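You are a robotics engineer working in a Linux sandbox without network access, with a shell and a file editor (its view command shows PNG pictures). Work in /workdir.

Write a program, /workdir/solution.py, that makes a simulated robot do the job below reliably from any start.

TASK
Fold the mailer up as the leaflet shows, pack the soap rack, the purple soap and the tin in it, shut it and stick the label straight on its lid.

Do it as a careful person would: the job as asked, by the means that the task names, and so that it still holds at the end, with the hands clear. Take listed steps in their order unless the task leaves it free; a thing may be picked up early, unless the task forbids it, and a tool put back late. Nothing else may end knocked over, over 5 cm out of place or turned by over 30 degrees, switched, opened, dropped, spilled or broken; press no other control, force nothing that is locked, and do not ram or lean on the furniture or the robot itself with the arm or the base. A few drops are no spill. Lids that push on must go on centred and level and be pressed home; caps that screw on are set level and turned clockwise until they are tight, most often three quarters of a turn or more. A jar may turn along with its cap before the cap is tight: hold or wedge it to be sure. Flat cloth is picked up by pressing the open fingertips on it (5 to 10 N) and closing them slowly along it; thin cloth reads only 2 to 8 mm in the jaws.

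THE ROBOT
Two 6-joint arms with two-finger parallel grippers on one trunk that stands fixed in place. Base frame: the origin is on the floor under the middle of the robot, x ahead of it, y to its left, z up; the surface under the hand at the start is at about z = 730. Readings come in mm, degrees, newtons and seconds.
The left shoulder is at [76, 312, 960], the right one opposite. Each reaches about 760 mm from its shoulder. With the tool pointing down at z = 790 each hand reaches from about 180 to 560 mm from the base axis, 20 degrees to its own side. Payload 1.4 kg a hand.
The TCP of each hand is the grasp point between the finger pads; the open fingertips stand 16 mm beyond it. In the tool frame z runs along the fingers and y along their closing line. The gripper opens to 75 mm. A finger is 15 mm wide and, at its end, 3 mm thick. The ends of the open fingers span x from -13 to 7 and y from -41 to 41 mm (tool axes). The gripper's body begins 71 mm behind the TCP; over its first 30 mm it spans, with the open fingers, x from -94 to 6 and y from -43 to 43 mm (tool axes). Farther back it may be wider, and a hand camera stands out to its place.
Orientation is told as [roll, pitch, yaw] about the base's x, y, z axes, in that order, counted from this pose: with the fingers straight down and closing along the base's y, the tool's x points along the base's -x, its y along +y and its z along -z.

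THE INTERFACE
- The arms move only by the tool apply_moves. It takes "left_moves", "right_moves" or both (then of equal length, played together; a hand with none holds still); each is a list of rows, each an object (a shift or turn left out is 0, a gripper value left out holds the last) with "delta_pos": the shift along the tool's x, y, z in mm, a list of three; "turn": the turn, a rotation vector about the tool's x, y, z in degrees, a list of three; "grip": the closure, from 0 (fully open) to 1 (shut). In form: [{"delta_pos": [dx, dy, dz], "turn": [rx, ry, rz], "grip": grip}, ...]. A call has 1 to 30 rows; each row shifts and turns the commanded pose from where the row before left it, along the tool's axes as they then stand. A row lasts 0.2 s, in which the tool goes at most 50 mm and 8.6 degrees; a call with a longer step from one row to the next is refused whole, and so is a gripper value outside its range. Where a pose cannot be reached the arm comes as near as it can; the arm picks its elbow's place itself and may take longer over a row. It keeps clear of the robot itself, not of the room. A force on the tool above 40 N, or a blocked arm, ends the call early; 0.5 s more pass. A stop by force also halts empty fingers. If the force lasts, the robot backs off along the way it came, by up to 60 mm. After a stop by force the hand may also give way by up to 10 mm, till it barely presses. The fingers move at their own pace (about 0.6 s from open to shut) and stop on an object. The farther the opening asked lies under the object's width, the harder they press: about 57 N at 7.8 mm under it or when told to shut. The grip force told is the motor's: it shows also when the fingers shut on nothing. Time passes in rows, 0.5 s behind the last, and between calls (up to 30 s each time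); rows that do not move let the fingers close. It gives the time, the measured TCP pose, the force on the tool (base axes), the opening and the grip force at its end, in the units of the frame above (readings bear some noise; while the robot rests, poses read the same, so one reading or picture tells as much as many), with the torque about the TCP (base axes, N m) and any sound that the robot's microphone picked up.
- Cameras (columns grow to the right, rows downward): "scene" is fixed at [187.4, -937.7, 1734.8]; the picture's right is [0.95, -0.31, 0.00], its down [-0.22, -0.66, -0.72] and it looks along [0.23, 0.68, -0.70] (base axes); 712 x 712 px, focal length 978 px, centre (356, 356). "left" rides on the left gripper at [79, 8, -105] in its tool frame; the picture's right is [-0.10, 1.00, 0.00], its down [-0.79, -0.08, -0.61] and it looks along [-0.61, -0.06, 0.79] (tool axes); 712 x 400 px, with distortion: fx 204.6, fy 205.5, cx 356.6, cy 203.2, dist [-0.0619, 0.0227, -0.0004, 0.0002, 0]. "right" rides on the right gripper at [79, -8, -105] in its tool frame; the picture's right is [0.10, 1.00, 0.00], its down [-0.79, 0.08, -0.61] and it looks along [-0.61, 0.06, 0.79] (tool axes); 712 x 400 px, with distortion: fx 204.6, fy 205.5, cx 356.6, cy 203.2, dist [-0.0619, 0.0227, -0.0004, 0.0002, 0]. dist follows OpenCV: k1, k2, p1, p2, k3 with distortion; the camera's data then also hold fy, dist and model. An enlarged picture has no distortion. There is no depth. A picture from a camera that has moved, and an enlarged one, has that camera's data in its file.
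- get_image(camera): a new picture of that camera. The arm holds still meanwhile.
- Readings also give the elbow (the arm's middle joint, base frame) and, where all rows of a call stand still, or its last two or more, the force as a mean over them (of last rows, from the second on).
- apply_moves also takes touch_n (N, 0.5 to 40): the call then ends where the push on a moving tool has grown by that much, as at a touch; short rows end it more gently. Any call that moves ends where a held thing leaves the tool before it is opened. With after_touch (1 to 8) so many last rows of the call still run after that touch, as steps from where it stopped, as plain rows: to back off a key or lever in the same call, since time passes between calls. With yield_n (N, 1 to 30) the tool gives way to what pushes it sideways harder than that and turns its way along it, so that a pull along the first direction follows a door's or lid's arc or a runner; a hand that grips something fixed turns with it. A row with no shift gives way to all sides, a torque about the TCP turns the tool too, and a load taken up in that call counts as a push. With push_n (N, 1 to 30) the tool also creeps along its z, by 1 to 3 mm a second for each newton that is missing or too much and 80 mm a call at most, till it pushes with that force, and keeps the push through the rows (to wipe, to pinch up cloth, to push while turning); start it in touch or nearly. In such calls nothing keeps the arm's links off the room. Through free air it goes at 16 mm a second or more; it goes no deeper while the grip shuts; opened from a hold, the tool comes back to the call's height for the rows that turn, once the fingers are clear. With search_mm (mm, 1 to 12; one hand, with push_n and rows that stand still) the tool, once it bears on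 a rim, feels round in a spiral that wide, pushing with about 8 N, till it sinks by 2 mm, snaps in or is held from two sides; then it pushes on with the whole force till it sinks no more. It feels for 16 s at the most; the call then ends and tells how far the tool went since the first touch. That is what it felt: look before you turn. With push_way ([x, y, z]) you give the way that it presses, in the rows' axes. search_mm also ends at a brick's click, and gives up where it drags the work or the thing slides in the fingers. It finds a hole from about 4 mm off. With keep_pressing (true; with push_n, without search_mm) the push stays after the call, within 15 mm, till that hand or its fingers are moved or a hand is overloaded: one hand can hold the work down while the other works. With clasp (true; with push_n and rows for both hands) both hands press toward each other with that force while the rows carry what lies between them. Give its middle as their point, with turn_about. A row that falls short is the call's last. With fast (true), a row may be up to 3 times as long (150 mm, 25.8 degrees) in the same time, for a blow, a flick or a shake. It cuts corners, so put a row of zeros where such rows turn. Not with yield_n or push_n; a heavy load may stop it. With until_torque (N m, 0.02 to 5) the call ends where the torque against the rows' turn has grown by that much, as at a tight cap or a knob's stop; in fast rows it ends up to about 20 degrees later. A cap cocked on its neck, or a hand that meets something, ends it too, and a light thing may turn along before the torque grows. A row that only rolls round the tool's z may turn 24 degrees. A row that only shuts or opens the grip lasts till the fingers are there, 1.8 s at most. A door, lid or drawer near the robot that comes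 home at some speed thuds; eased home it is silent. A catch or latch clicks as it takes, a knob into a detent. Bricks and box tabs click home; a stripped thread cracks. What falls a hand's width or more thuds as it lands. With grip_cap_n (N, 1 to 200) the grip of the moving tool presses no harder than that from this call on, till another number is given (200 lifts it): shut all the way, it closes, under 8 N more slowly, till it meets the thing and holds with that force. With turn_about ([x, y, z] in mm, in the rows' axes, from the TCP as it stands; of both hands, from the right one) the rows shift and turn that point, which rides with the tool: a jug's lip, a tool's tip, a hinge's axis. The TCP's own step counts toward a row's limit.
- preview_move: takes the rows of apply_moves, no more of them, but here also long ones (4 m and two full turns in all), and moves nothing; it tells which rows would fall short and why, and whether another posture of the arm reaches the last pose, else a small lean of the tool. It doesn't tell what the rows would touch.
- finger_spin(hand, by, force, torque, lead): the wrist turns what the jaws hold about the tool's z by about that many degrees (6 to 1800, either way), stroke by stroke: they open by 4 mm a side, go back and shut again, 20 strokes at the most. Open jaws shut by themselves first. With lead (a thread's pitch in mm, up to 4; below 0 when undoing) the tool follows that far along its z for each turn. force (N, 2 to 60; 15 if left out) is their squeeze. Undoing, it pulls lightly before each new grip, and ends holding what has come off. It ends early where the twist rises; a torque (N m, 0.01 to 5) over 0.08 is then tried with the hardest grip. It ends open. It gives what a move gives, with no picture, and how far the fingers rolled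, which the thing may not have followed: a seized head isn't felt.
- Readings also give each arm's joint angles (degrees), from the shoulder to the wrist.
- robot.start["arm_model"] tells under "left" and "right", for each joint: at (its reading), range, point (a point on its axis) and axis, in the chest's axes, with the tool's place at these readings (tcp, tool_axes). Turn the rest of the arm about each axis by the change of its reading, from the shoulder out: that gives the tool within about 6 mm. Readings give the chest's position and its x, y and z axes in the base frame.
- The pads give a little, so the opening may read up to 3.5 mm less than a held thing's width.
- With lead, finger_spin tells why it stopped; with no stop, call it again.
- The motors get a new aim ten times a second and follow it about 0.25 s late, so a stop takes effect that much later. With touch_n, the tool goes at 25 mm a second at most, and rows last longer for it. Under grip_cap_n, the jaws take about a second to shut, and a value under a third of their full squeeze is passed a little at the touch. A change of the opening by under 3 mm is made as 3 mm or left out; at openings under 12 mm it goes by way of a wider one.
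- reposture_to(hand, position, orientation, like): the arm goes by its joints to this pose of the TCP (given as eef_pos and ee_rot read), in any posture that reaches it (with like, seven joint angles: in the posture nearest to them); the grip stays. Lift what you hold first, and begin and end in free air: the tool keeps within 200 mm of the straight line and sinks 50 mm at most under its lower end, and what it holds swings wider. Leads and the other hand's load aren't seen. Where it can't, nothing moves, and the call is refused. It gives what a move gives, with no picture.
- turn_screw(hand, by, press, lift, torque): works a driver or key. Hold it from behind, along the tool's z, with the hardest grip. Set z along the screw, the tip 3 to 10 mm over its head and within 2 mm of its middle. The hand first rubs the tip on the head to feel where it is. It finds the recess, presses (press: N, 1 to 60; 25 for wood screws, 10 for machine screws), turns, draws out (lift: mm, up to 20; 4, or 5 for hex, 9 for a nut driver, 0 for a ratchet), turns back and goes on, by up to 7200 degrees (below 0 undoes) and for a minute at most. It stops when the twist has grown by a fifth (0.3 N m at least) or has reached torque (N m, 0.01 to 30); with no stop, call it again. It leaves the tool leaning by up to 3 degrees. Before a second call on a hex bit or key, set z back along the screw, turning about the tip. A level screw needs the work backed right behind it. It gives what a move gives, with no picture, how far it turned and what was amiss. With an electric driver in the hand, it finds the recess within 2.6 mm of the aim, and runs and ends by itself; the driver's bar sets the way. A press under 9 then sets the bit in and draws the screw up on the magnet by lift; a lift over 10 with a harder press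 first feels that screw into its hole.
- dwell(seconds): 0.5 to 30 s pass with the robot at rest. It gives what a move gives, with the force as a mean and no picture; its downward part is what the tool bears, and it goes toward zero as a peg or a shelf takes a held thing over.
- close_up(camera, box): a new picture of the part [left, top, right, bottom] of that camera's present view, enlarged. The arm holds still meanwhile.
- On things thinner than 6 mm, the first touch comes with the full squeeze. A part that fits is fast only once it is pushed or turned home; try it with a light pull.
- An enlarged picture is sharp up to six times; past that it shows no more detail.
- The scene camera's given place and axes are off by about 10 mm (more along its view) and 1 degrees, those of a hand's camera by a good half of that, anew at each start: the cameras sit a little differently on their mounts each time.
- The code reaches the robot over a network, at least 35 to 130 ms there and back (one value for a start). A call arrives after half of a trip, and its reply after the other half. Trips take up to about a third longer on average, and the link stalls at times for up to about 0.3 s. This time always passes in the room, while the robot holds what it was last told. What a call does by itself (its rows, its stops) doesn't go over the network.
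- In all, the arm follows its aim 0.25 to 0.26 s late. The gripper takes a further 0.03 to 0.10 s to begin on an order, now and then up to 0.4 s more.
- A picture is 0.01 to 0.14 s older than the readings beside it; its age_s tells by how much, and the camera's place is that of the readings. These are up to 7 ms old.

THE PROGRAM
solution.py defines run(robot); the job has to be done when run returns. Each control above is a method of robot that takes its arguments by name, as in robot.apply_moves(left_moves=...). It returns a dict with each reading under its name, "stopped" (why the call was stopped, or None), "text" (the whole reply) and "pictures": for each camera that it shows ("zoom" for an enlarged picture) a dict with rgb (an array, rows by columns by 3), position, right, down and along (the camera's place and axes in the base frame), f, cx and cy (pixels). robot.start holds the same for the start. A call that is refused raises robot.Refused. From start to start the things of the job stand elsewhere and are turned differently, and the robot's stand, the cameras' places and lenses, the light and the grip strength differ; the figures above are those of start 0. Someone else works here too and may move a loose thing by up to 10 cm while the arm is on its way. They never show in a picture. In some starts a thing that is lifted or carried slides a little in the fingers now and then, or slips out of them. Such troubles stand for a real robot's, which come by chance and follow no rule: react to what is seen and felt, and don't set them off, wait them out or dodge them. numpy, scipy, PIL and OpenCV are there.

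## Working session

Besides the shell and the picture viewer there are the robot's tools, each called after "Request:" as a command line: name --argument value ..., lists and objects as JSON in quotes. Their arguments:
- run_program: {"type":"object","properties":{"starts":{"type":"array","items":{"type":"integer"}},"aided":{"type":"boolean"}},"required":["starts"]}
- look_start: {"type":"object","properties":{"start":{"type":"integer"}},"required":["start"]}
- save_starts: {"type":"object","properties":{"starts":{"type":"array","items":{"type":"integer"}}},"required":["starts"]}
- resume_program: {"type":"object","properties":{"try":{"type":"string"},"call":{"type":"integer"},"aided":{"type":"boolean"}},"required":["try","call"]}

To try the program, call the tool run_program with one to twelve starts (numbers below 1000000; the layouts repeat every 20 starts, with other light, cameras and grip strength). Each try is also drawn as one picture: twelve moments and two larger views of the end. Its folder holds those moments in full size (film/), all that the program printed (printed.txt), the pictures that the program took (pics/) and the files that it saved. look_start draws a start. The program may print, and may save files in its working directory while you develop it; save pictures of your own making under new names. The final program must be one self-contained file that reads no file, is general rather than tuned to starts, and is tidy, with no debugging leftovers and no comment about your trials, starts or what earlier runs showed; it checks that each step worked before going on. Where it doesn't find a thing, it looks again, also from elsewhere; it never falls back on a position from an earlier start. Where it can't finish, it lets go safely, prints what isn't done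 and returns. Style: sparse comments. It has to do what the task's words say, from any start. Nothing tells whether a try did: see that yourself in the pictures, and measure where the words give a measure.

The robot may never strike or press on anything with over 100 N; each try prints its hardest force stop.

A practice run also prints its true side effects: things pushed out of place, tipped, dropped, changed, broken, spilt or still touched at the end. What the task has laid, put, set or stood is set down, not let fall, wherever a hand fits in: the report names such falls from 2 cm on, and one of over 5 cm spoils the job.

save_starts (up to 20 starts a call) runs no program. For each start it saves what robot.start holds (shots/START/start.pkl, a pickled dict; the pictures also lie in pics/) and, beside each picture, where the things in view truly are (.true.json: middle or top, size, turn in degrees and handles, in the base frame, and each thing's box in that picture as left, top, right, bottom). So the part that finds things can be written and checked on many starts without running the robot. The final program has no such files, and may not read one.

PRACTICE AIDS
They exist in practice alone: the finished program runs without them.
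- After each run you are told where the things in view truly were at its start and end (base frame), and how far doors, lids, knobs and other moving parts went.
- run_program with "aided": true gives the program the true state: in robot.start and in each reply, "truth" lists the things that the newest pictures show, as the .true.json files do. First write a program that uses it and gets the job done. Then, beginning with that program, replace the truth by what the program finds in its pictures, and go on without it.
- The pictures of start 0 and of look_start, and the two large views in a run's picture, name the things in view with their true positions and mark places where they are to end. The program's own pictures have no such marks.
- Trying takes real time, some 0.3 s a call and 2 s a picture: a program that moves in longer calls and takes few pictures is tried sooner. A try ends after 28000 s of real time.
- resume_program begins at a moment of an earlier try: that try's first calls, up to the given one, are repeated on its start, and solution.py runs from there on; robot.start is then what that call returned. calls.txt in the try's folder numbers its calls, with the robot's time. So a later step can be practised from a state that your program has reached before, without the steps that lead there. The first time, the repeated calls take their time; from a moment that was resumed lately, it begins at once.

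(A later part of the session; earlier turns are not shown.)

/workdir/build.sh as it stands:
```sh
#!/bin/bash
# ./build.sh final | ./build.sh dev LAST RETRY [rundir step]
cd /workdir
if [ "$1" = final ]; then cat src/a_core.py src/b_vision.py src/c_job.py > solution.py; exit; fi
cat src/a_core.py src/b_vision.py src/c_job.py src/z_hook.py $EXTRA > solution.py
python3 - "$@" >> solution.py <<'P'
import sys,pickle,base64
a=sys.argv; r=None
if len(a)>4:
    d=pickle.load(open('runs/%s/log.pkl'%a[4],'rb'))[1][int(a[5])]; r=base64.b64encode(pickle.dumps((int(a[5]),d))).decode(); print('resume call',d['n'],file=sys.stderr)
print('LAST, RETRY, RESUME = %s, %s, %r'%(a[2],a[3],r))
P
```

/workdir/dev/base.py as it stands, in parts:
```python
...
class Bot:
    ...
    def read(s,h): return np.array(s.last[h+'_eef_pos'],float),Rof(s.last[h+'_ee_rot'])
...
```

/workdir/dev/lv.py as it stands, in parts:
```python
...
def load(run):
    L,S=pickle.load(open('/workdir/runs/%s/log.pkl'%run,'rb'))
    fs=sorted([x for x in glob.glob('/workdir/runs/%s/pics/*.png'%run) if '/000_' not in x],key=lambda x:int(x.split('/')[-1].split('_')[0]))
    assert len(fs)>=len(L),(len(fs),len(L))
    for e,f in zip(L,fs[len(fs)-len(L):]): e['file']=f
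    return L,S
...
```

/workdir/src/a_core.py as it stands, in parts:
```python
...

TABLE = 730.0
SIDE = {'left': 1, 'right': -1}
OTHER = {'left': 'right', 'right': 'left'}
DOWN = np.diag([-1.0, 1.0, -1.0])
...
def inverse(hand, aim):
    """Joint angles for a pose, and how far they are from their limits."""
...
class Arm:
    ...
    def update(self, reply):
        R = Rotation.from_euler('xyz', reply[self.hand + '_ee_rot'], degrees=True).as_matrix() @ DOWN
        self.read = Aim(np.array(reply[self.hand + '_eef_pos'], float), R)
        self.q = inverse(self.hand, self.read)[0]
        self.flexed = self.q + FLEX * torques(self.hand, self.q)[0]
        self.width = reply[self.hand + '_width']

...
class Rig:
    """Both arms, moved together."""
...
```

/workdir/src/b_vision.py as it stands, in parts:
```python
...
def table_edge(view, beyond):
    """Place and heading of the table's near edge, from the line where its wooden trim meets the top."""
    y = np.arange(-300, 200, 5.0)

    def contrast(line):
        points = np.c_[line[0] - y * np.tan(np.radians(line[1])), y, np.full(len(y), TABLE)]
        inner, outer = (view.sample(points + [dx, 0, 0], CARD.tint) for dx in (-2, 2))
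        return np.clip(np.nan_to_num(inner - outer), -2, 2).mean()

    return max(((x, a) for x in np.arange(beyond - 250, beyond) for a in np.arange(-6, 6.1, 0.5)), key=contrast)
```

```bash
cd /workdir && sed -n 330,640p src/c_job.py; cat src/z_hook.py
```

```text
        def shape(angle):
            return {wall: np.interp(angle, (90, 150), (82, 72)) if loose else 89, name: angle}

        def finger(angle):
            R = tool(72 * s, 32, s * (end * np.interp(angle, (0, 150), (-5, 22 if end > 0 else 10)) - 90))
            return behind(frames(shape(angle)), name, 63.5 if end > 0 else -79.5, s * 108, R, False)

        self.travel(hand, self.at(finger(-30).moved([0, s * 60, 70])))
        self.move(hand, self.at(finger(-30)), **EXACT)
        reached = self.sweep(hand, name, shape, finger, -10, 152, 2)
        self.box[name] = max(reached * 2 / 3 - 15, 0)
        self.look(hand, {name: 45, 'back': 15} if loose else {name: 45})
        if reached < 130:
            raise Setback(f'the {name} is not folded in')

    def side_wall(self, hand):
        """Scoops up the side, rolls it over the ears and presses its tab into the slot."""
        s, holder = SIDE[hand], OTHER[hand]

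        def jaws(*rows):
            return [self.at(straddle(s, *row)) for row in rows]

        flat = self.arms[holder].goal.moved(ZERO)
        roll, reach = (12, 228) if s > 0 else (-16, -85)
        raised = flat.turned(rot(*self.way(roll, 0, 0)), placing(self.box)[1] + self.way(0, -reach, 0))
        self.travel(hand, *jaws((260, 130, 0, 55, 0)))
        self.go({holder: [raised], hand: jaws((260, 60, 0, 55, 0))}, step=10)
        self.move(hand, *jaws((200, 48, 0, 58, 0)), step=10)
        self.go({holder: [flat, flat.pushing(up(-10))], hand: jaws((190, 58, 0, 58, 0))}, step=8)
        self.track()
        self.move(hand, *jaws((165, 80, 0, 58, 0), (125, 105, 0, 58, 5), (85, 112, 10, 55, 10), (60, 105, 40, 48, 15),
                              (45, 78, 49, 35, 22), (46, 60, 44, 25, 25)),
                  step=8, turn=4, hold=0, chunk=3, settle=1, gain=0.8)
        clicks = self.clicks
        self.move(hand, *jaws((44, 48, 44, 12, 24), (42, 34, 45, 6, 22), (42, 23, 45, 2, 22)), step=6, turn=4, gain=0.8)
        self.move(hand, *jaws((53, 22, 33, 0, 22), (63, 22, 23, 0, 22), (72, 22, 13, 0, 22)), step=5, hold=2, gain=0.8)
        shut = jaws((75, 22, 9.5, 0, 22))[0].opened(0)
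        self.move(hand, shut, hold=5, gain=0.8, grip_cap_n=6)
        self.move(hand, shut.pushing(up(-16)), hold=2, gain=0.8)
        self.move(hand, shut)
        self.move(hand, *jaws((70, 22, 20, 0, 22)), hold=2, grip_cap_n=200)
        self.move(hand, *jaws((70, 95, 20, 0, 22)))
        if self.clicks == clicks:
            raise Unfinished(f'the tab of the {hand} wall has not clicked home')
        self.box.update({f'{hand} {name}': 90 for name in ('front ear', 'back ear', 'outer', 'top', 'inner')})

    def seat(self, hand):
        """Presses the top of a side wall level."""
        self.track()
        top = self.at(tip_at((0, SIDE[hand] * 60, 68.5), tool(SIDE[hand] * 70, 36, -90 * SIDE[hand])))
        self.move(hand, top.moved(up(35)))
        self.move(hand, top.moved(up(10)), **EXACT)
        self.move(hand, top, top.pushing(up(-10)), step=5, hold=2, gain=0)
        self.move(hand, top, top.moved(up(30)), step=10)
        self.look(hand, {'back': 15})

    def lock_back(self):
        """Draws the back wall upright by the wing, till its ear catches under the side wall's top."""
        def wing(back):
            return pinch(frames({**self.box, 'back': back}), 'left wing', 160, 107, -113, -1)

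        front, ahead = self.arms['right'].goal, self.way(1, 0, 0)
        start = wing(self.box['back']).opened(50)
        self.travel('left', start.back(75).moved(up(25)))
        self.move('left', start.back(45), start, step=15, gain=0.8)
        self.move('left', start.opened(0), hold=4, gain=0.8)
        self.pinched('left', 'wing')
        self.move('left', *map(wing, np.linspace(self.box['back'], 90, 4)), step=8, gain=0.8)
        for force in (1.5, 3):
            self.go({'left': [wing(92).pushing(-force * ahead)], 'right': [front.pushing(force * ahead + up(-9))]},
                    hold=3, gain=0)
        self.go({'left': [wing(88)], 'right': [front.pushing(up(-9))]}, gain=0)
        self.move('left', wing(88).opened(50), hold=3, gain=0)
        self.move('left', wing(88).opened(50).back(55), wing(88).back(60).moved(up(40)))
        self.box['back'] = 84
        self.look('left', {'back': 15, 'lid': 12})
        if self.box['back'] < 85:
            raise Setback('the back wall does not lock')

    def flap(self):
        def grasp(**angles):
            return pinch(frames({**self.box, **angles}), 'flap', 246, -40, 135, 1)

        lid, start = self.box['lid'], self.box['flap']
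        self.travel('right', grasp().back(55).opened(75))
        self.move('right', grasp().opened(75), step=15, gain=0.8)
        self.move('right', grasp(), hold=4, gain=0.8)
        self.pinched('right', 'tuck flap')
        self.move('right', *(grasp(lid=np.interp(u, (0.2, 1), (lid, -70)), flap=start + (146 - start) * u)
                             for u in np.linspace(0, 1, 13)[1:]), step=15, turn=7, hold=0, chunk=4, **EXACT)
        self.wait(3)
        eased = grasp(lid=-45, flap=85)
        self.move('right', grasp(lid=-62, flap=118), eased, step=15, turn=7)
        self.move('right', eased.opened(37), hold=3)
        self.move('right', eased.back(70).opened(37))
        self.box.update(lid=-37, flap=83)
        self.look('right', {'lid': 15, 'flap': 30})
        if self.box['flap'] < 70:
            raise Setback('the tuck flap springs back too far')

    def wing(self, hand):
        """Bends a wing till it rests square to the lid; otherwise it would land on the side wall."""
        s, name, end = SIDE[hand], hand + ' wing', 159

        def shape(angle):
            lid = self.box['lid']
            return {'back': 90, name: angle,
                    'lid': np.interp(angle, (-10, 20, 70, 100, 150), (lid, *0.6 * lid - np.array([0, 0, 5, 18])))}

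        def finger(angle):
            yaw, lean, toward, y = (np.interp(angle, (0, 30, 60, 85, 120, 150), values) for values in (
                (30, 30, 30, 30, 35, 40), (58, 52, 44, 42, 44, 48), (100, 72, 45, 35, 40, 45),
                (108, 108, 108, 112, 114, 114)))
            return behind(frames(shape(angle)), name, 162, s * y, tool(s * yaw, lean, -s * toward), True)

        for _ in range(4):
            start = min(self.box[name] - 25, 50)
            self.travel(hand, self.at(finger(start).moved([-30, s * 100, 60])))
            self.move(hand, self.at(finger(start).moved([0, s * 60, 25])), self.at(finger(start)), **EXACT)
            reached = self.sweep(hand, name, shape, finger, start + 15, end, 5)
            self.box[name] = max(self.box[name], reached * 2 / 3 - 15)
            self.look(hand, {'lid': 12, name: 36})
            if self.box[name] > 86.5:
                return
            end += 4 * (reached > end - 10)
        raise Unfinished(f'the {name} springs back too far')

    def release(self):
        hand, grasp = self.holder, self.arms[self.holder].goal.moved(ZERO)
        self.move(hand, grasp)
        self.track()
        self.holder = None
        self.move(hand, grasp.opened(22), hold=3)
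        self.move(hand, grasp.moved(up(45)).opened(22), grasp.moved([-20, SIDE[hand] * 60, 90]).opened(22), step=15)
        self.rest(hand)

    # ---- packing, shutting and labelling

    def pack(self, name):
        thing, wide = GOODS[name]
        grip, arm = tool(0, 27, 0), self.arms['left']
        stands = [tip_at((430, 255, 910), tool(0, 10, 0)), tip_at((480, 220, 930), tool(0, 20, 30))]
        item = self.find('left', thing, lying(450, 250, 0, BOARD), 204, 0 if name == 'tin' else 90, stands)
        if item is None:
            raise Unfinished(f'the {name} cannot be found')
        aim = placed(tip_at((5, 0, 3), grip, wide + 20), item)
        self.travel('left', aim.moved(up(70)))
        self.confirm('left', thing, item)
        self.move('left', aim.moved(up(22)), **EXACT)
        self.move('left', aim, step=8, gain=0.8)
        self.move('left', aim.opened(0), hold=6, gain=0, grip_cap_n=15)
        self.holds(name, wide)

        def over(x, y, z, jaws=0):
            return self.at(tip_at((x + 5, y, z + 3), grip, jaws))

        self.move('left', aim.moved(up(60)).opened(0), step=15)
        self.travel('left', over(-30, 150, 110))
        self.move('left', over(-30, 0, 100), over(0, 0, 90))
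        self.holds(name, wide)
        self.confirm('left', CARD, self.box)
        self.move('left', over(0, 0, 78), **EXACT)
        self.move('left', over(0, 0, 55), over(4, 0, self.stack + 6), step=8, chunk=4, **EXACT)
        self.move('left', over(4, 0, self.stack - 1), step=3, hold=2, gain=0)
        self.move('left', over(4, 0, self.stack, wide + 7), hold=3, gain=0, grip_cap_n=200)
        self.move('left', *(over(x, 0, z, wide + 7) for x, z in ((3, self.stack + 20), (-15, 90), (-35, 110))), step=12)
        self.stack += thing.panels['base'].thick
        self.look('left')

    def holds(self, name, wide):
        if abs(self.arms['left'].width - wide + 1) > 4:
            raise Setback(f'the {name} is not in the fingers')

    def shut(self):
        """One finger bends the flap in while the other draws the lid forward, till the flap is behind the front wall."""
        lid, flap = self.box['lid'], self.box['flap']
        self.move('left', self.at(tip_at((-45, 130, 200), tool(50, 27, -50), 72)),
                  self.at(on_flap(lid, flap - 20, 48, 20, 0, 72).moved([0, 110, 0])))
        self.move('left', self.at(on_flap(lid, flap - 15, 48, 20, 0, 72)), **EXACT)
        for row in ((lid, 92, 48, 20, 1.5, 72), (-24, 104, 48, 8, 2.5, 72), (-17, 120, 46, 0, 4, 72), (-17, 120, 46, 0, 4),
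                    (0, 116, 46, 0, 4), (15, 116, 45, 0, 4), (30, 118, 44, 5, 4), (42, 124, 42, 12, 4),
                    (50, 127, 41, 18, 4), (58, 127, 40, 22, 4)):
            self.move('left', self.at(on_flap(*row)), step=8, hold=1 if row[0] < 30 else 8, gain=0.4)
        for row in ((8, 87, 18, 41, 6), (6, 82, 13, 41, 6), (3, 81, 8, 52, 6), (0, 80, 6, 66, 6), (-2, 75, 6, 66, 8),
                    (-4, 70, 6, 66, 10)):
            self.move('left', self.at(astride(*row)), step=5, hold=2, gain=0.4)
        self.wait(3)
        self.move('left', self.at(astride(-4, 71, 6, 66, 0)), self.at(astride(-4, 125, 6, 66, 0)), step=8)
        self.box.update(lid=60, flap=108)
        self.look('left', {'lid': 30, 'flap': 30})
        if self.box['lid'] < 48:
            raise Setback('the flap has not gone in')

    def press_lid(self):
        finger = self.at(tip_at((-30, 0, 70), tool(90, 10, -90)))
        self.travel('left', finger.moved(up(90)))
        self.move('left', finger.moved(up(50)), **EXACT)
        for z, force in ((12, 3), (4, 6), (0, 10)):
            self.move('left', finger.moved(up(z)).pushing(up(-force)), step=6, gain=0)
        self.wait(3)
        self.move('left', finger, finger.moved(up(60)), step=8)
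        self.box.update(lid=88, flap=90)
        self.look('left', {'lid': 30})
        if self.box['lid'] < 86:
            raise Setback('the lid does not stay shut')

    def take_label(self):
        """Pinches the end that overhangs the feeder and peels the label off."""
        stands = [tip_at((430, -385, 950), tool(0, 10, 0)), tip_at((470, -330, 980), tool(0, 15, -30))]
        self.rest('left')
        label = self.find('right', LABEL, lying(450, -390, 0, FEEDER), 132, 40, stands)
        if label is None:
            raise Unfinished('the label cannot be found')

        def fingers(x, z, jaws=0):
            return placed(label_grip(x, 0, z, jaws), label)

        self.travel('right', fingers(-55, 40, 32))
        self.move('right', fingers(-52, 0, 32), **EXACT)
        self.move('right', fingers(-28, 0, 32), step=6, **EXACT)
        self.move('right', fingers(-28, 0), hold=4, gain=0)
        self.move('right', *(fingers(x, z) for x, z in ((-26, 8), (-23, 18), (-18, 30), (-12, 45), (-12, 70))), step=5)

    def stick_label(self):
        """Sets the label's far edge on the lid, lowers the rest and presses it on."""
        x, y = LABEL_PLACE
        aim = self.at(label_grip(x - 12, y, 135))
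        self.travel('right', aim)
        self.move('right', aim, **EXACT)
        self.travel('left', self.at(tip_at((20, 130, 150), tool(-85, 25, -95))), hold=2)
        hand = self.arms['right'].pose
        x0, y0, z0 = hand.tip + self.way(19, 0, -21)
        guess = {**lying(x0, y0, self.box['yaw'], z0), 'pitch': 41}
        view = self.view('left', LABEL, guess)
        label = refine(view, LABEL, search(view, LABEL, guess, 12, 10, 3),
                       {'x': 10, 'y': 10, 'z': 5, 'yaw': 10, 'pitch': 5, 'roll': 3})
        if quality(view, LABEL, label) < 0.45:
            raise Setback('the label is not in the fingers')
        edge = on(placing(label), 37.5, 0)
        goal = placing(self.box)[1] + self.way(x + 36, y, LID - TABLE)
        aim = hand.turned(rot(0, 0, self.box['yaw'] - label['yaw']), edge).moved(goal - edge)
        arm = aim.tip - goal
        self.move('right', aim.moved(up(10)), **EXACT)
        for angle in (0, 9, 18, 27, label['pitch'] - 12):
            lowered = aim.moved(rot(*self.way(0, -angle, 0)) @ arm - arm - up(2))
            self.move('right', lowered, step=5, gain=0.8, settle=1)
        self.press_label(x + 22, y, True)
        self.move('right', lowered.opened(11), hold=3)
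        self.move('right', *(lowered.moved(self.way(-dx, 0, dz)).opened(11) for dx, dz in ((6, -2), (26, -4), (41, 8))),
                  step=4)
        self.move('right', lowered.moved(self.way(-45, -100, 60)))
        self.rest('right')
        for dx, dy in ((0, 0), (-26, 0), (-26, 18), (-26, -18), (26, -18), (26, 18)):
            self.press_label(x + dx, y + dy)
        self.look('left')

    def press_label(self, x, y, stay=False):
        finger = self.at(tip_at((x, y, LID - TABLE), tool(-60, 30, -110)))
        if stay:
            self.move('left', finger.moved(self.way(0, 80, 60)))
        else:
            self.move('left', self.arms['left'].goal.moved(up(14)), step=8)
        self.move('left', finger.moved(up(14)), **EXACT)
        self.move('left', finger, finger.pushing(up(-6)), step=5, hold=2, gain=0)

    def plan(self):
        return [
            ('finding the blank', self.calibrate),
            ('drawing the blank to the edge', self.drag),
            ('picking the blank up', self.see_saw),
            ('taking it in both hands', self.hand_over),
            ('the front and back wall', self.bend_walls),
            ('the left front ear', lambda: self.ear('left', 'front')),
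            ('the left back ear', lambda: self.ear('left', 'back')),
            ('the left wall', lambda: self.side_wall('left')),
            ('levelling the left wall', lambda: self.seat('left')),
            ('turning the lid to the left hand', lambda: self.carry(385, -80, 14)),
            ('locking the back wall', self.lock_back),
            ('changing hands', lambda: self.change_hands('left')),
            ('moving the mailer left', lambda: self.carry(400, 40, 0)),
            ('the right front ear', lambda: self.ear('right', 'front')),
            ('the right back ear', lambda: self.ear('right', 'back')),
            ('the right wall', lambda: self.side_wall('right')),
            ('levelling the right wall', lambda: self.seat('right')),
            ('turning the mailer', lambda: self.carry(390, 40, -21)),
            ('the tuck flap', self.flap),
            ('the right wing', lambda: self.wing('right')),
            ('changing hands again', lambda: self.change_hands('right')),
            ('turning the mailer back', lambda: self.carry(385, 10, 10)),
            ('the left wing', lambda: self.wing('left')),
            ('setting the mailer ready', lambda: self.carry(392, 40, -15)),
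            ('letting the mailer go', self.release),
            *((f'packing the {name}', lambda name=name: self.pack(name)) for name in GOODS),
            ('tucking the flap in', self.shut),
            ('pressing the lid home', self.press_lid),
            ('taking the label', self.take_label),
            ('sticking the label on', self.stick_label),
            ('clearing the hands', lambda: self.rest(*SIDE))]


def label_grip(x, y, z, jaws=0):
    return tip_at((x, y, z), rot(0, 38, 0) @ rot(0, 0, -8) @ tool(90, 90, 0), jaws)


# ================================================================ dev hook
import pickle, base64, copy, time, sys
np.set_printoptions(suppress=True, linewidth=200, precision=1)
TN = {'front wall': 'front', 'back wall': 'back', 'lid': 'lid', 'tuck flap': 'flap'}
TN.update({f'{a} {b}': f'{a} {c}' for a in SIDE for b, c in (('front ear', 'front ear'), ('back ear', 'back ear'), ('outer wall', 'outer'), ('wall top', 'top'), ('inner wall', 'inner'), ('lid wing', 'wing'))})
ab = lambda n: {'lid': 'L', 'flap': 'TF', 'front': 'FW', 'back': 'BW'}.get(n) or ''.join(w[0] for w in n.split()).upper()
class Spy:
    def __init__(s, r, n): s.r, s.start, s.n, s.T, s.clock, s.maxf = r, r.start, n, {}, r.start['clock'], 0; s.see(r.start)
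    def see(s, rep):
        s.T.update({x['name']: {**x, 'n': s.n} for x in rep.get('truth', [])}); s.clock = rep.get('clock', s.clock)
    def __getattr__(s, k):
        def f(**a):
            s.n += 1; rep = getattr(s.r, k)(**a); s.see(rep)
            if rep.get('stopped'): print('  [%d] STOP' % s.n, rep['stopped'][:70])
            for l in rep['text'].split('\n'):
                if 'heard' in l: print('  [%d]' % s.n, l[:60])
            return rep
        return f
    def true(s):
        d = {TN[k[7:]]: x['now'] for k, x in s.T.items() if k[7:] in TN and 'now' in x and x['n'] == s.n}
        m = s.T.get('mailer')
        if m and m['n'] == s.n: d.update(x=m['centre'][0], y=m['centre'][1], yaw=(m['yaw'] + 90 + 90) % 180 - 90, tilt=m['tilt'])
        return d
LOG = []
def light(v):
    v = copy.copy(v); v.log = None; return v.__dict__
class Dev(Job):
    def view(s, hand, thing=None, state=None, **k):
        v = super().view(hand, thing, state, **k); v.n = s.robot.n; v.true = s.robot.true(); v.T = {k: x for k, x in s.robot.T.items() if 'mailer' not in k}
        if not LOG or LOG[-1]['n'] != v.n: LOG.append({'n': v.n, 'view': light(v), 'step': s.step, 'by': sys._getframe(1).f_code.co_name, 'box': dict(s.box), 'state': state})
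        return v
    def measure(s, view, state, creases):
        out = super().measure(view, state, creases); LOG[-1].update(prior=dict(state), creases=creases, out=out); t = view.true; b = out[0]
        print('  [%d] q%.2f' % (view.n, out[1]), *(['d%+.0f,%+.0f,%+.1f' % tuple(b[k] - t[k] for k in ('x', 'y', 'yaw'))] if 'x' in t else []),
              *['%s%.0f/%s' % (ab(k), b.get(k, 0), '%.0f' % t[k] if k in t else '?') for k in {**LOOSE, **creases} if k in creases or abs(b.get(k, 0) - t.get(k, b.get(k, 0))) > 3])
        return out
    def find(s, hand, thing, *a):
        st = super().find(hand, thing, *a); t = s.robot.T.get('label' if thing is LABEL else [k for k in GOODS if GOODS[k][0] is thing][0])
        print('  found', st and np.array([st[k] for k in ('x', 'y', 'z', 'yaw')]), t and (t['centre'], t['yaw'] + 90)); return st
    def sweep(s, *a):
        r = super().sweep(*a); print('  swept', a[1], round(r), s.robot.true().get(a[1])); return r
def snapshot(J):
    d = {k: v for k, v in J.__dict__.items() if k not in ('robot', 'arms', 'cameras', 'plan')}
    plain = lambda v: ('Aim', tuple(v)) if isinstance(v, Aim) else v
    return {'job': {k: plain(v) for k, v in d.items()}, 'arms': {h: {k: plain(v) for k, v in a.__dict__.items()} for h, a in J.arms.items()},
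            'cams': {h: light(v) for h, v in getattr(J, 'cameras', {}).items()}, 'n': J.robot.n}
def restore(J, d):
    full = lambda v: Aim(*v[1]) if isinstance(v, tuple) and len(v) == 2 and isinstance(v[0], str) and v[0] == 'Aim' else v
    J.__dict__.update({k: full(v) for k, v in d['job'].items()}); J.cameras = {}
    for h, a in d['arms'].items(): J.arms[h].__dict__.update({k: full(v) for k, v in a.items()})
    for h, v in d['cams'].items(): J.cameras[h] = View.__new__(View); J.cameras[h].__dict__.update(v)
    J.robot.n = d['n']
def run(robot):
    J = Dev(Spy(robot, 0)); first = 0; SNAP = {}
    if RESUME: first, d = pickle.loads(base64.b64decode(RESUME)); restore(J, d)
    plan = J.plan()
    def wrap(i, name, f):
        def g():
            J.step = name; SNAP[i] = SNAP.get(i) or copy.deepcopy(snapshot(J))
            if i >= LAST: raise SystemExit('last')
            try: f()
            except (Setback, Unfinished) as e: print('  !!', type(e).__name__, e); raise
            finally:
                t = J.robot.true()
                print('%d [%d] %.0fs %s:' % (i, J.robot.n, J.robot.clock, name[-22:]), *['%.0f,%.0f,%.0f t%.0f' % (t['x'], t['y'], t['yaw'], t['tilt'])] * ('x' in t), *['%s%.0f' % (ab(k), v) for k, v in t.items() if k in MAILER and abs(v) > 4 and abs(v - 90) > 3])
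                pickle.dump((LOG, SNAP), open('log.pkl', 'wb'))
        return g
    J.plan = lambda: [(p[0], wrap(i, *p[:2]), *p[2:]) for i, p in enumerate(plan)]
    try:
        if RETRY: J.work(first)
        else:
            for p in J.plan()[first:]: p[1]()
    except (SystemExit, Setback, Unfinished) as e: print('END', e)
    pickle.dump((LOG, SNAP), open('log.pkl', 'wb'))
```

```bash
cd /workdir; cat dev/fake.py; tail -30 runs/065_start1/printed.txt; sed -n 170,185p runs/065_start1/calls.txt | cut -c1-250
```

```text
"""kinematic dry run: reach, body, table, hands gap and card clearance of each go()"""
import sys,json,types
old={}; exec(open('/workdir/dev/ld.py').read(),old)
for f in ('a_core','b_vision','c_job'): exec(open('/workdir/src/%s.py'%f).read())
np.set_printoptions(suppress=True,linewidth=200,precision=1)
N={'front':'FW','back':'BW','lid':'L','flap':'TF','base':'base'}
N.update({a+' '+b:A+B for a,A in (('left','L'),('right','R')) for b,B in (('front ear','FE'),('back ear','BE'),('outer','OW'),('top','WT'),('inner','IW'),('wing','LW'))})
def truth(s):
    T={}
    for c in ['scene','right','left']:
        for t in json.load(open(f'/workdir/shots/{s}/pics/000_{c}.true.json'))['things']: T[t['name']]=t
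    return T
OBST=[]
for k in range(20):
    T=truth(k)
    for nm in ('soap rack','purple soap','tin'): t=T[nm]; OBST.append(('BOARD',np.array(t['centre']),rot(0,0,t['yaw']+90),np.array(t['size'])/2))
    OBST.append(('BOARD',np.array([*T['tin']['centre'][:2],736]),rot(0,0,T['tin']['yaw']+100),np.array([130,60,6])))
    t=T['label']; M=rot(0,0,t['yaw']+90); OBST+=[('FEED',np.array([*t['centre'][:2],775]),M,np.array([40,32,31])),('FEED',np.array([*t['centre'][:2],755])+M@[35,0,0],M,np.array([55,50,25]))]
class Fake(Job):
    def __init__(s,n,verbose):
        import pickle
        st=pickle.load(open(f'/workdir/shots/{n}/start.pkl','rb')); s.T=truth(n); s.verbose=verbose; s.rows=0; s.calls=0; s.worst={}
        super().__init__(types.SimpleNamespace(start=st)); s.lay=n
        for a in s.arms.values(): s.put(a,a.goal)
    def put(s,a,aim):
        a.goal=aim; a.flexed=a.q=inverse(a.hand,aim)[0]; a.width=aim.jaws
    def go(s,ways,step=25,turn=6,hold=1,by_joints=False,**k):
        P={h:s.arms[h].path(w,step,turn,by_joints) for h,w in ways.items()}; n=max(map(len,P.values())); s.rows+=n+hold+3
        m=b=z=z2=g=999; cl={}; ob={}; F={N[k]:v for k,v in frames(s.box).items()}
        for i in range(n):
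            for h,p in P.items():
                a=p[min(i,len(p)-1)]; s.put(s.arms[h],a); c=old['chk'](h,a.p,a.R,a.jaws); m,b,z,z2=min(m,c[0]),min(b,c[1]),min(z,c[2]),min(z2,c[3])
                Pt,rad=old['hand_pts'](h,a.p,a.R,a.jaws)
                low=(Pt[:,2]-rad<835)&(np.abs(Pt[:,1]+70)+rad>230); Pt,rad=Pt[low],rad[low]
                for nm,c,M,half in OBST if len(Pt) else ():
                    d=(np.linalg.norm(np.maximum(0,np.abs((Pt-c)@M)-half),axis=1)-rad).min()
                    if d<20: ob[nm]=min(ob.get(nm,99),round(d))
                if h!=s.holder and (by_joints or s.verbose>1):
                    for k,v in old['clear'](h,a.p,a.R,a.jaws,F,15).items(): cl[k]=min(cl.get(k,99),v)
            L,R=s.arms['left'],s.arms['right']; g=min(g,old['gap'](L.q,R.q,L.width,R.width)[0])
        f=sys._getframe(1)
        while f.f_code.co_name in ('move','travel','rest'): f=f.f_back
        bad=ob or m<4 or b<5 or g<25 or z2<15 or (by_joints and (cl or z<25))
        if bad or s.verbose>2: print(s.lay,'%s:%d'%(f.f_code.co_name,f.f_lineno),''.join(h[0] for h in P),'J'*by_joints,'n%d m%.0f b%.0f z%.0f,%.0f g%.0f'%(n,m,b,z,z2,g),cl,ob)
    def wait(s,t): s.rows+=t*5
    def view(s,*a,**k): return types.SimpleNamespace(hand=a[0],pose=lambda e:(0,0))
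    def pinched(s,*a): pass
    def holds(s,*a): pass
    def confirm(s,*a): pass
    def measure(s,v,state,c): return {'flap':0,'lid':0,'back':0,'left wing':0,'right wing':0,**state,**({'back':88} if state.get('back')==84 else {})},1
    def find(s,hand,thing,guess,span,turn,stands):
        for a in stands[:1]: s.travel(hand,a)
        t=s.T['label' if thing is LABEL else [k for k in GOODS if GOODS[k][0] is thing][0]]
        return {**guess,**lying(*t['centre'][:2],(t['yaw']+180)%180-90 if turn else 0,guess['z'])}
    def calibrate(s):
        m=s.T['mailer']; s.box=lying(*m['centre'][:2],m['yaw']+90); s.edge=(273,0); s.rest(*SIDE)
        for hand,stands in VIEWS.items():
            for st in stands+stands[:1]: s.travel(hand,tip_at(st[:3],tool(*st[3:])))
            s.rest(hand)
    def side_wall(s,h):
        s.__class__.clicks=property(lambda s:s.rows,lambda s,v:None); super().side_wall(h)
search=refine=lambda v,t,state,*a:state
quality=lambda *a:1
if __name__=='__main__':
    for n in map(int,sys.argv[3:]):
        J=Fake(n,int(sys.argv[1])); plan=J.plan()
        for i,(name,step) in enumerate(plan):
            if i not in eval(sys.argv[2]):
                J.verbose,v=0,J.verbose; o=sys.stdout; sys.stdout=open('/dev/null','w')
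                if i<max(eval(sys.argv[2])): step()
                sys.stdout=o; J.verbose=v; continue
            try: step()
            except Setback as e: print(n,name,'SETBACK',e)
        print(n,'time',J.rows*.2)
0 [33] 65s finding the blank: 452,-55,1 t0
  [35] q0.99 d+3,+5,+0.7
  [44] q0.84 d-0,+1,+0.4
1 [44] 86s  the blank to the edge: 321,-76,-1 t0
2 [51] 102s picking the blank up: 318,-75,0 t12 LW24 L5
3 [58] 118s aking it in both hands: 435,-67,29 t30
  [97] q0.81 d+2,+3,-0.3 BW70/68 L-22/-21
4 [97] 173s he front and back wall: 400,-78,0 t0 BW68 L-21
  swept left front ear 148 75.4
  [117] q0.81 d+4,+4,+0.5 LFE77/75
5 [117] 198s the left front ear: 400,-79,-1 t0 LFE75 BW68 L-21
  swept left back ear 157 80.9
  [137] q0.77 d+4,+4,-0.1 BW59/58 LBE83/81
6 [137] 224s the left back ear: 399,-78,0 t0 LFE75 BW58 LBE81
  [153] STOP stopped in row 5 (left hand): the held thing left the tool; the comman
  [153] heard: click
7 [159] 258s the left wall: 400,-76,0 t0 BW58 LT81 LI99
  [166] q0.75 d+3,+3,-0.1 BW59/58
8 [166] 271s evelling the left wall: 401,-76,0 t0 BW58 LT93 LI86
  [173] q0.76 d+3,+2,+0.6
9 [173] 279s e lid to the left hand: 378,-84,13 t0 BW58 LT93 LI86
  !! Setback out of reach
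10 [181] 295s locking the back wall: 378,-84,14 t0 L-23
END out of reach
170 275.2 s apply_moves
171 277.4 s apply_moves
172 278.8 s apply_moves
173 278.8 s close_up
174 283.2 s apply_moves
175 285.1 s apply_moves
176 286.7 s apply_moves
177 289.5 s apply_moves
178 290.8 s apply_moves
179 292.2 s apply_moves
180 293.1 s apply_moves
181 294.7 s apply_moves
```

```bash
cd /workdir && python3 - <<'P'
import re
p='src/z_hook.py'; s=open(p).read()
s=s.replace("""                if 'heard' in l: print('  [%d]' % s.n, l[:60])
""","""                if 'heard' in l: print('  [%d]' % s.n, l[:60])
                if 'out of reach' in l: print('  [%d]' % s.n, l[:300], rep['left_joint angles'], rep['right_joint angles'])
""")
open(p,'w').write(s)
p='src/b_vision.py'; s=open(p).read()
s=s.replace('''    return max(((x, a) for x in np.arange(beyond - 250, beyond) for a in np.arange(-6, 6.1, 0.5)), key=contrast)''','''    x, heading = max(((x, a) for x in np.arange(beyond - 250, beyond) for a in np.arange(-6, 6.1, 0.5)), key=contrast)
    return x - TRIM, heading''')
open(p,'w').write(s)
p='src/a_core.py'; s=open(p).read()
s=s.replace("TABLE = 730.0\n","TABLE = 730.0\nTRIM = 12.0\n")
open(p,'w').write(s)
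P
python3 -c "
import pickle
st=pickle.load(open('/workdir/shots/1/start.pkl','rb')); print([k for k in st.keys()])"
./build.sh dev 13 0 065_start1 10
```

```text
['stopped', 'text', 'clock', 'left_eef_pos', 'left_ee_rot', 'left_ft_force', 'left_torque', 'left_width', 'left_gripper_force', 'left_joint angles', 'left_elbow', 'right_eef_pos', 'right_ee_rot', 'right_ft_force', 'right_torque', 'right_width', 'right_gripper_force', 'right_joint angles', 'right_elbow', 'chest position', 'chest axes', 'pictures', 'arm_model']resume call 173
```

Request:
resume_program --try "065_start1" --call 173 --aided true

```text
start 1: the program ran to its end; ended at 295 s after 8 calls; force stops 0; side effects: sp box front is still touched; picture: runs/066_start1/film.png
truly, at the start (base frame, mm): mailer middle [452.0, -55.0, 731.0], turned -89.0 degrees; soap rack middle [564.0, 272.0, 750.0], turned -83.0 degrees; mailer inside top [456.0, -55.0, 733.0], turned -89.0 degrees; purple soap middle [397.0, 243.0, 750.0], turned -76.0 degrees; tin middle [480.0, 258.0, 750.0], turned -90.0 degrees; label middle [453.0, -390.0, 806.0], turned -90.0 degrees; mailer right front ear middle [375.0, -157.0, 731.0], turned to -0.0 degrees (shut 90.0, open 0.0); mailer front wall middle [372.0, -57.0, 731.0], turned to -0.0 degrees (shut 90.0, open 0.0); mailer right outer wall middle [454.0, -173.0, 731.0], turned to -0.0 degrees (shut 90.0, open 0.0); mailer right wall top middle [455.0, -211.0, 731.0], turned to -0.0 degrees (shut 90.0, open 0.0); mailer left front ear middle [371.0, 43.0, 731.0], turned to -0.0 degrees (shut 90.0, open 0.0); mailer right inner wall middle [456.0, -248.0, 731.0], turned to -0.0 degrees (shut 90.0, open 0.0); mailer right back ear middle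 [532.0, -154.0, 731.0], turned to 0.0 degrees (shut 90.0, open 0.0); mailer back wall middle [532.0, -54.0, 731.0], turned to -0.0 degrees (shut 90.0, open 0.0); mailer left outer wall middle [449.0, 63.0, 731.0], turned to -0.0 degrees (shut 90.0, open 0.0); mailer left wall top middle [449.0, 100.0, 731.0], turned to 0.0 degrees (shut 90.0, open 0.0)
truly, at the end (base frame, mm): mailer middle [378.0, -84.0, 732.0], turned -77.0 degrees; soap rack middle [564.0, 272.0, 750.0], turned -83.0 degrees; mailer inside top [382.0, -83.0, 733.0], turned -77.0 degrees; purple soap middle [397.0, 243.0, 750.0], turned -76.0 degrees; tin middle [480.0, 258.0, 750.0], turned -90.0 degrees; label middle [453.0, -390.0, 806.0], turned -90.0 degrees; mailer left lid wing middle [416.0, 25.0, 840.0], turned to -1.8 degrees (shut 90.0, open 0.0); mailer front wall middle [333.0, -95.0, 766.0], turned to 88.9 degrees (shut 90.0, open 0.0); mailer right front ear middle [356.0, -192.0, 764.0], turned to -1.1 degrees (shut 90.0, open 0.0); mailer left wall top middle [359.0, -6.0, 801.0], turned to 88.2 degrees (shut 90.0, open 0.0); mailer left back ear middle [384.0, 0.0, 765.0], turned to 89.4 degrees (shut 90.0, open 0.0); mailer right outer wall middle [405.0, -199.0, 732.0], turned to 0.6 degrees (shut 90.0, open 0.0); mailer back wall middle [422.0, -73.0, 766.0], turned to 90.0 degrees (shut 90.0, open 0.0); mailer lid middle [439.0, -69.0, 841.0], turned to -22.9 degrees (shut 90.0, open 0.0); mailer left outer wall middle [358.0, -3.0, 766.0], turned to 89.6 degrees (shut 90.0, open 0.0); mailer right back ear middle [446.0, -170.0, 765.0], turned to -1.2 degrees (shut 90.0, open 0.0)
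truly, parts that move: mailer right front ear turns from 90 (shut) to 0 (open) degrees: -0 at the start, -10.5 to 0.8 on the way, -1.1 at the end; mailer front wall turns from 90 (shut) to 0 (open) degrees: -0 at the start, -10.2 to 140.4 on the way, 88.9 at the end; mailer right outer wall turns from 90 (shut) to 0 (open) degrees: -0 at the start, -1.9 to 3.1 on the way, 0.6 at the end; mailer right wall top turns from 90 (shut) to 0 (open) degrees: -0 at the start, -0 to 3.2 on the way, 1.2 at the end; mailer left front ear turns from 90 (shut) to 0 (open) degrees: -0 at the start, -1.2 to 135.1 on the way, 89.4 at the end; mailer right inner wall turns from 90 (shut) to 0 (open) degrees: -0 at the start, -0 to 1.1 on the way, 1.1 at the end; mailer right back ear turns from 90 (shut) to 0 (open) degrees: 0 at the start, -1.3 to 0 on the way, -1.2 at the end; mailer back wall turns from 90 (shut) to 0 (open) degrees: -0 at the start, -1.7 to 136.1 on the way, 90 at the end
  [181] left hand out of reach, approached as far as the arm can: row 1 (row 1: the arm can't take that pose from this posture; short by 0.0 mm and 3.0 degrees) [18.4, 33.4, 0.0, 117.7, -16.6, 28.6, -17.5] [5.3, 34.6, 0.0, 121.9, 28.8, 54.5, 79.0]
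  !! Setback out of reach
10 [181] 295s locking the back wall: 378,-84,13 t0 L-23
END out of reach
```

```bash
cd /workdir && cat > /tmp/x.py <<'P'

_g = Rig.note
def note(self, reply):
    r = _g(self, reply); a = self.arms['left']
    print(self.robot.n, 'cmd', inverse('left', a.command)[0], 'q', a.q, 'bias', a.bias)
    if r:
        print(reply['text'][:420])
        z = [{'delta_pos': [0, 0, 0], 'turn': [0, 0, 0]}]
        print(self.robot.preview_move(left_moves=z)['text'][:400])
        for k in range(2):
            rep = self.robot.apply_moves(left_moves=z*2); a.update(rep); print(rep['text'][:100], a.q)
    return r
Rig.note = note
P
EXTRA=/tmp/x.py ./build.sh dev 13 0 065_start1 10
```

```text
resume call 173
```

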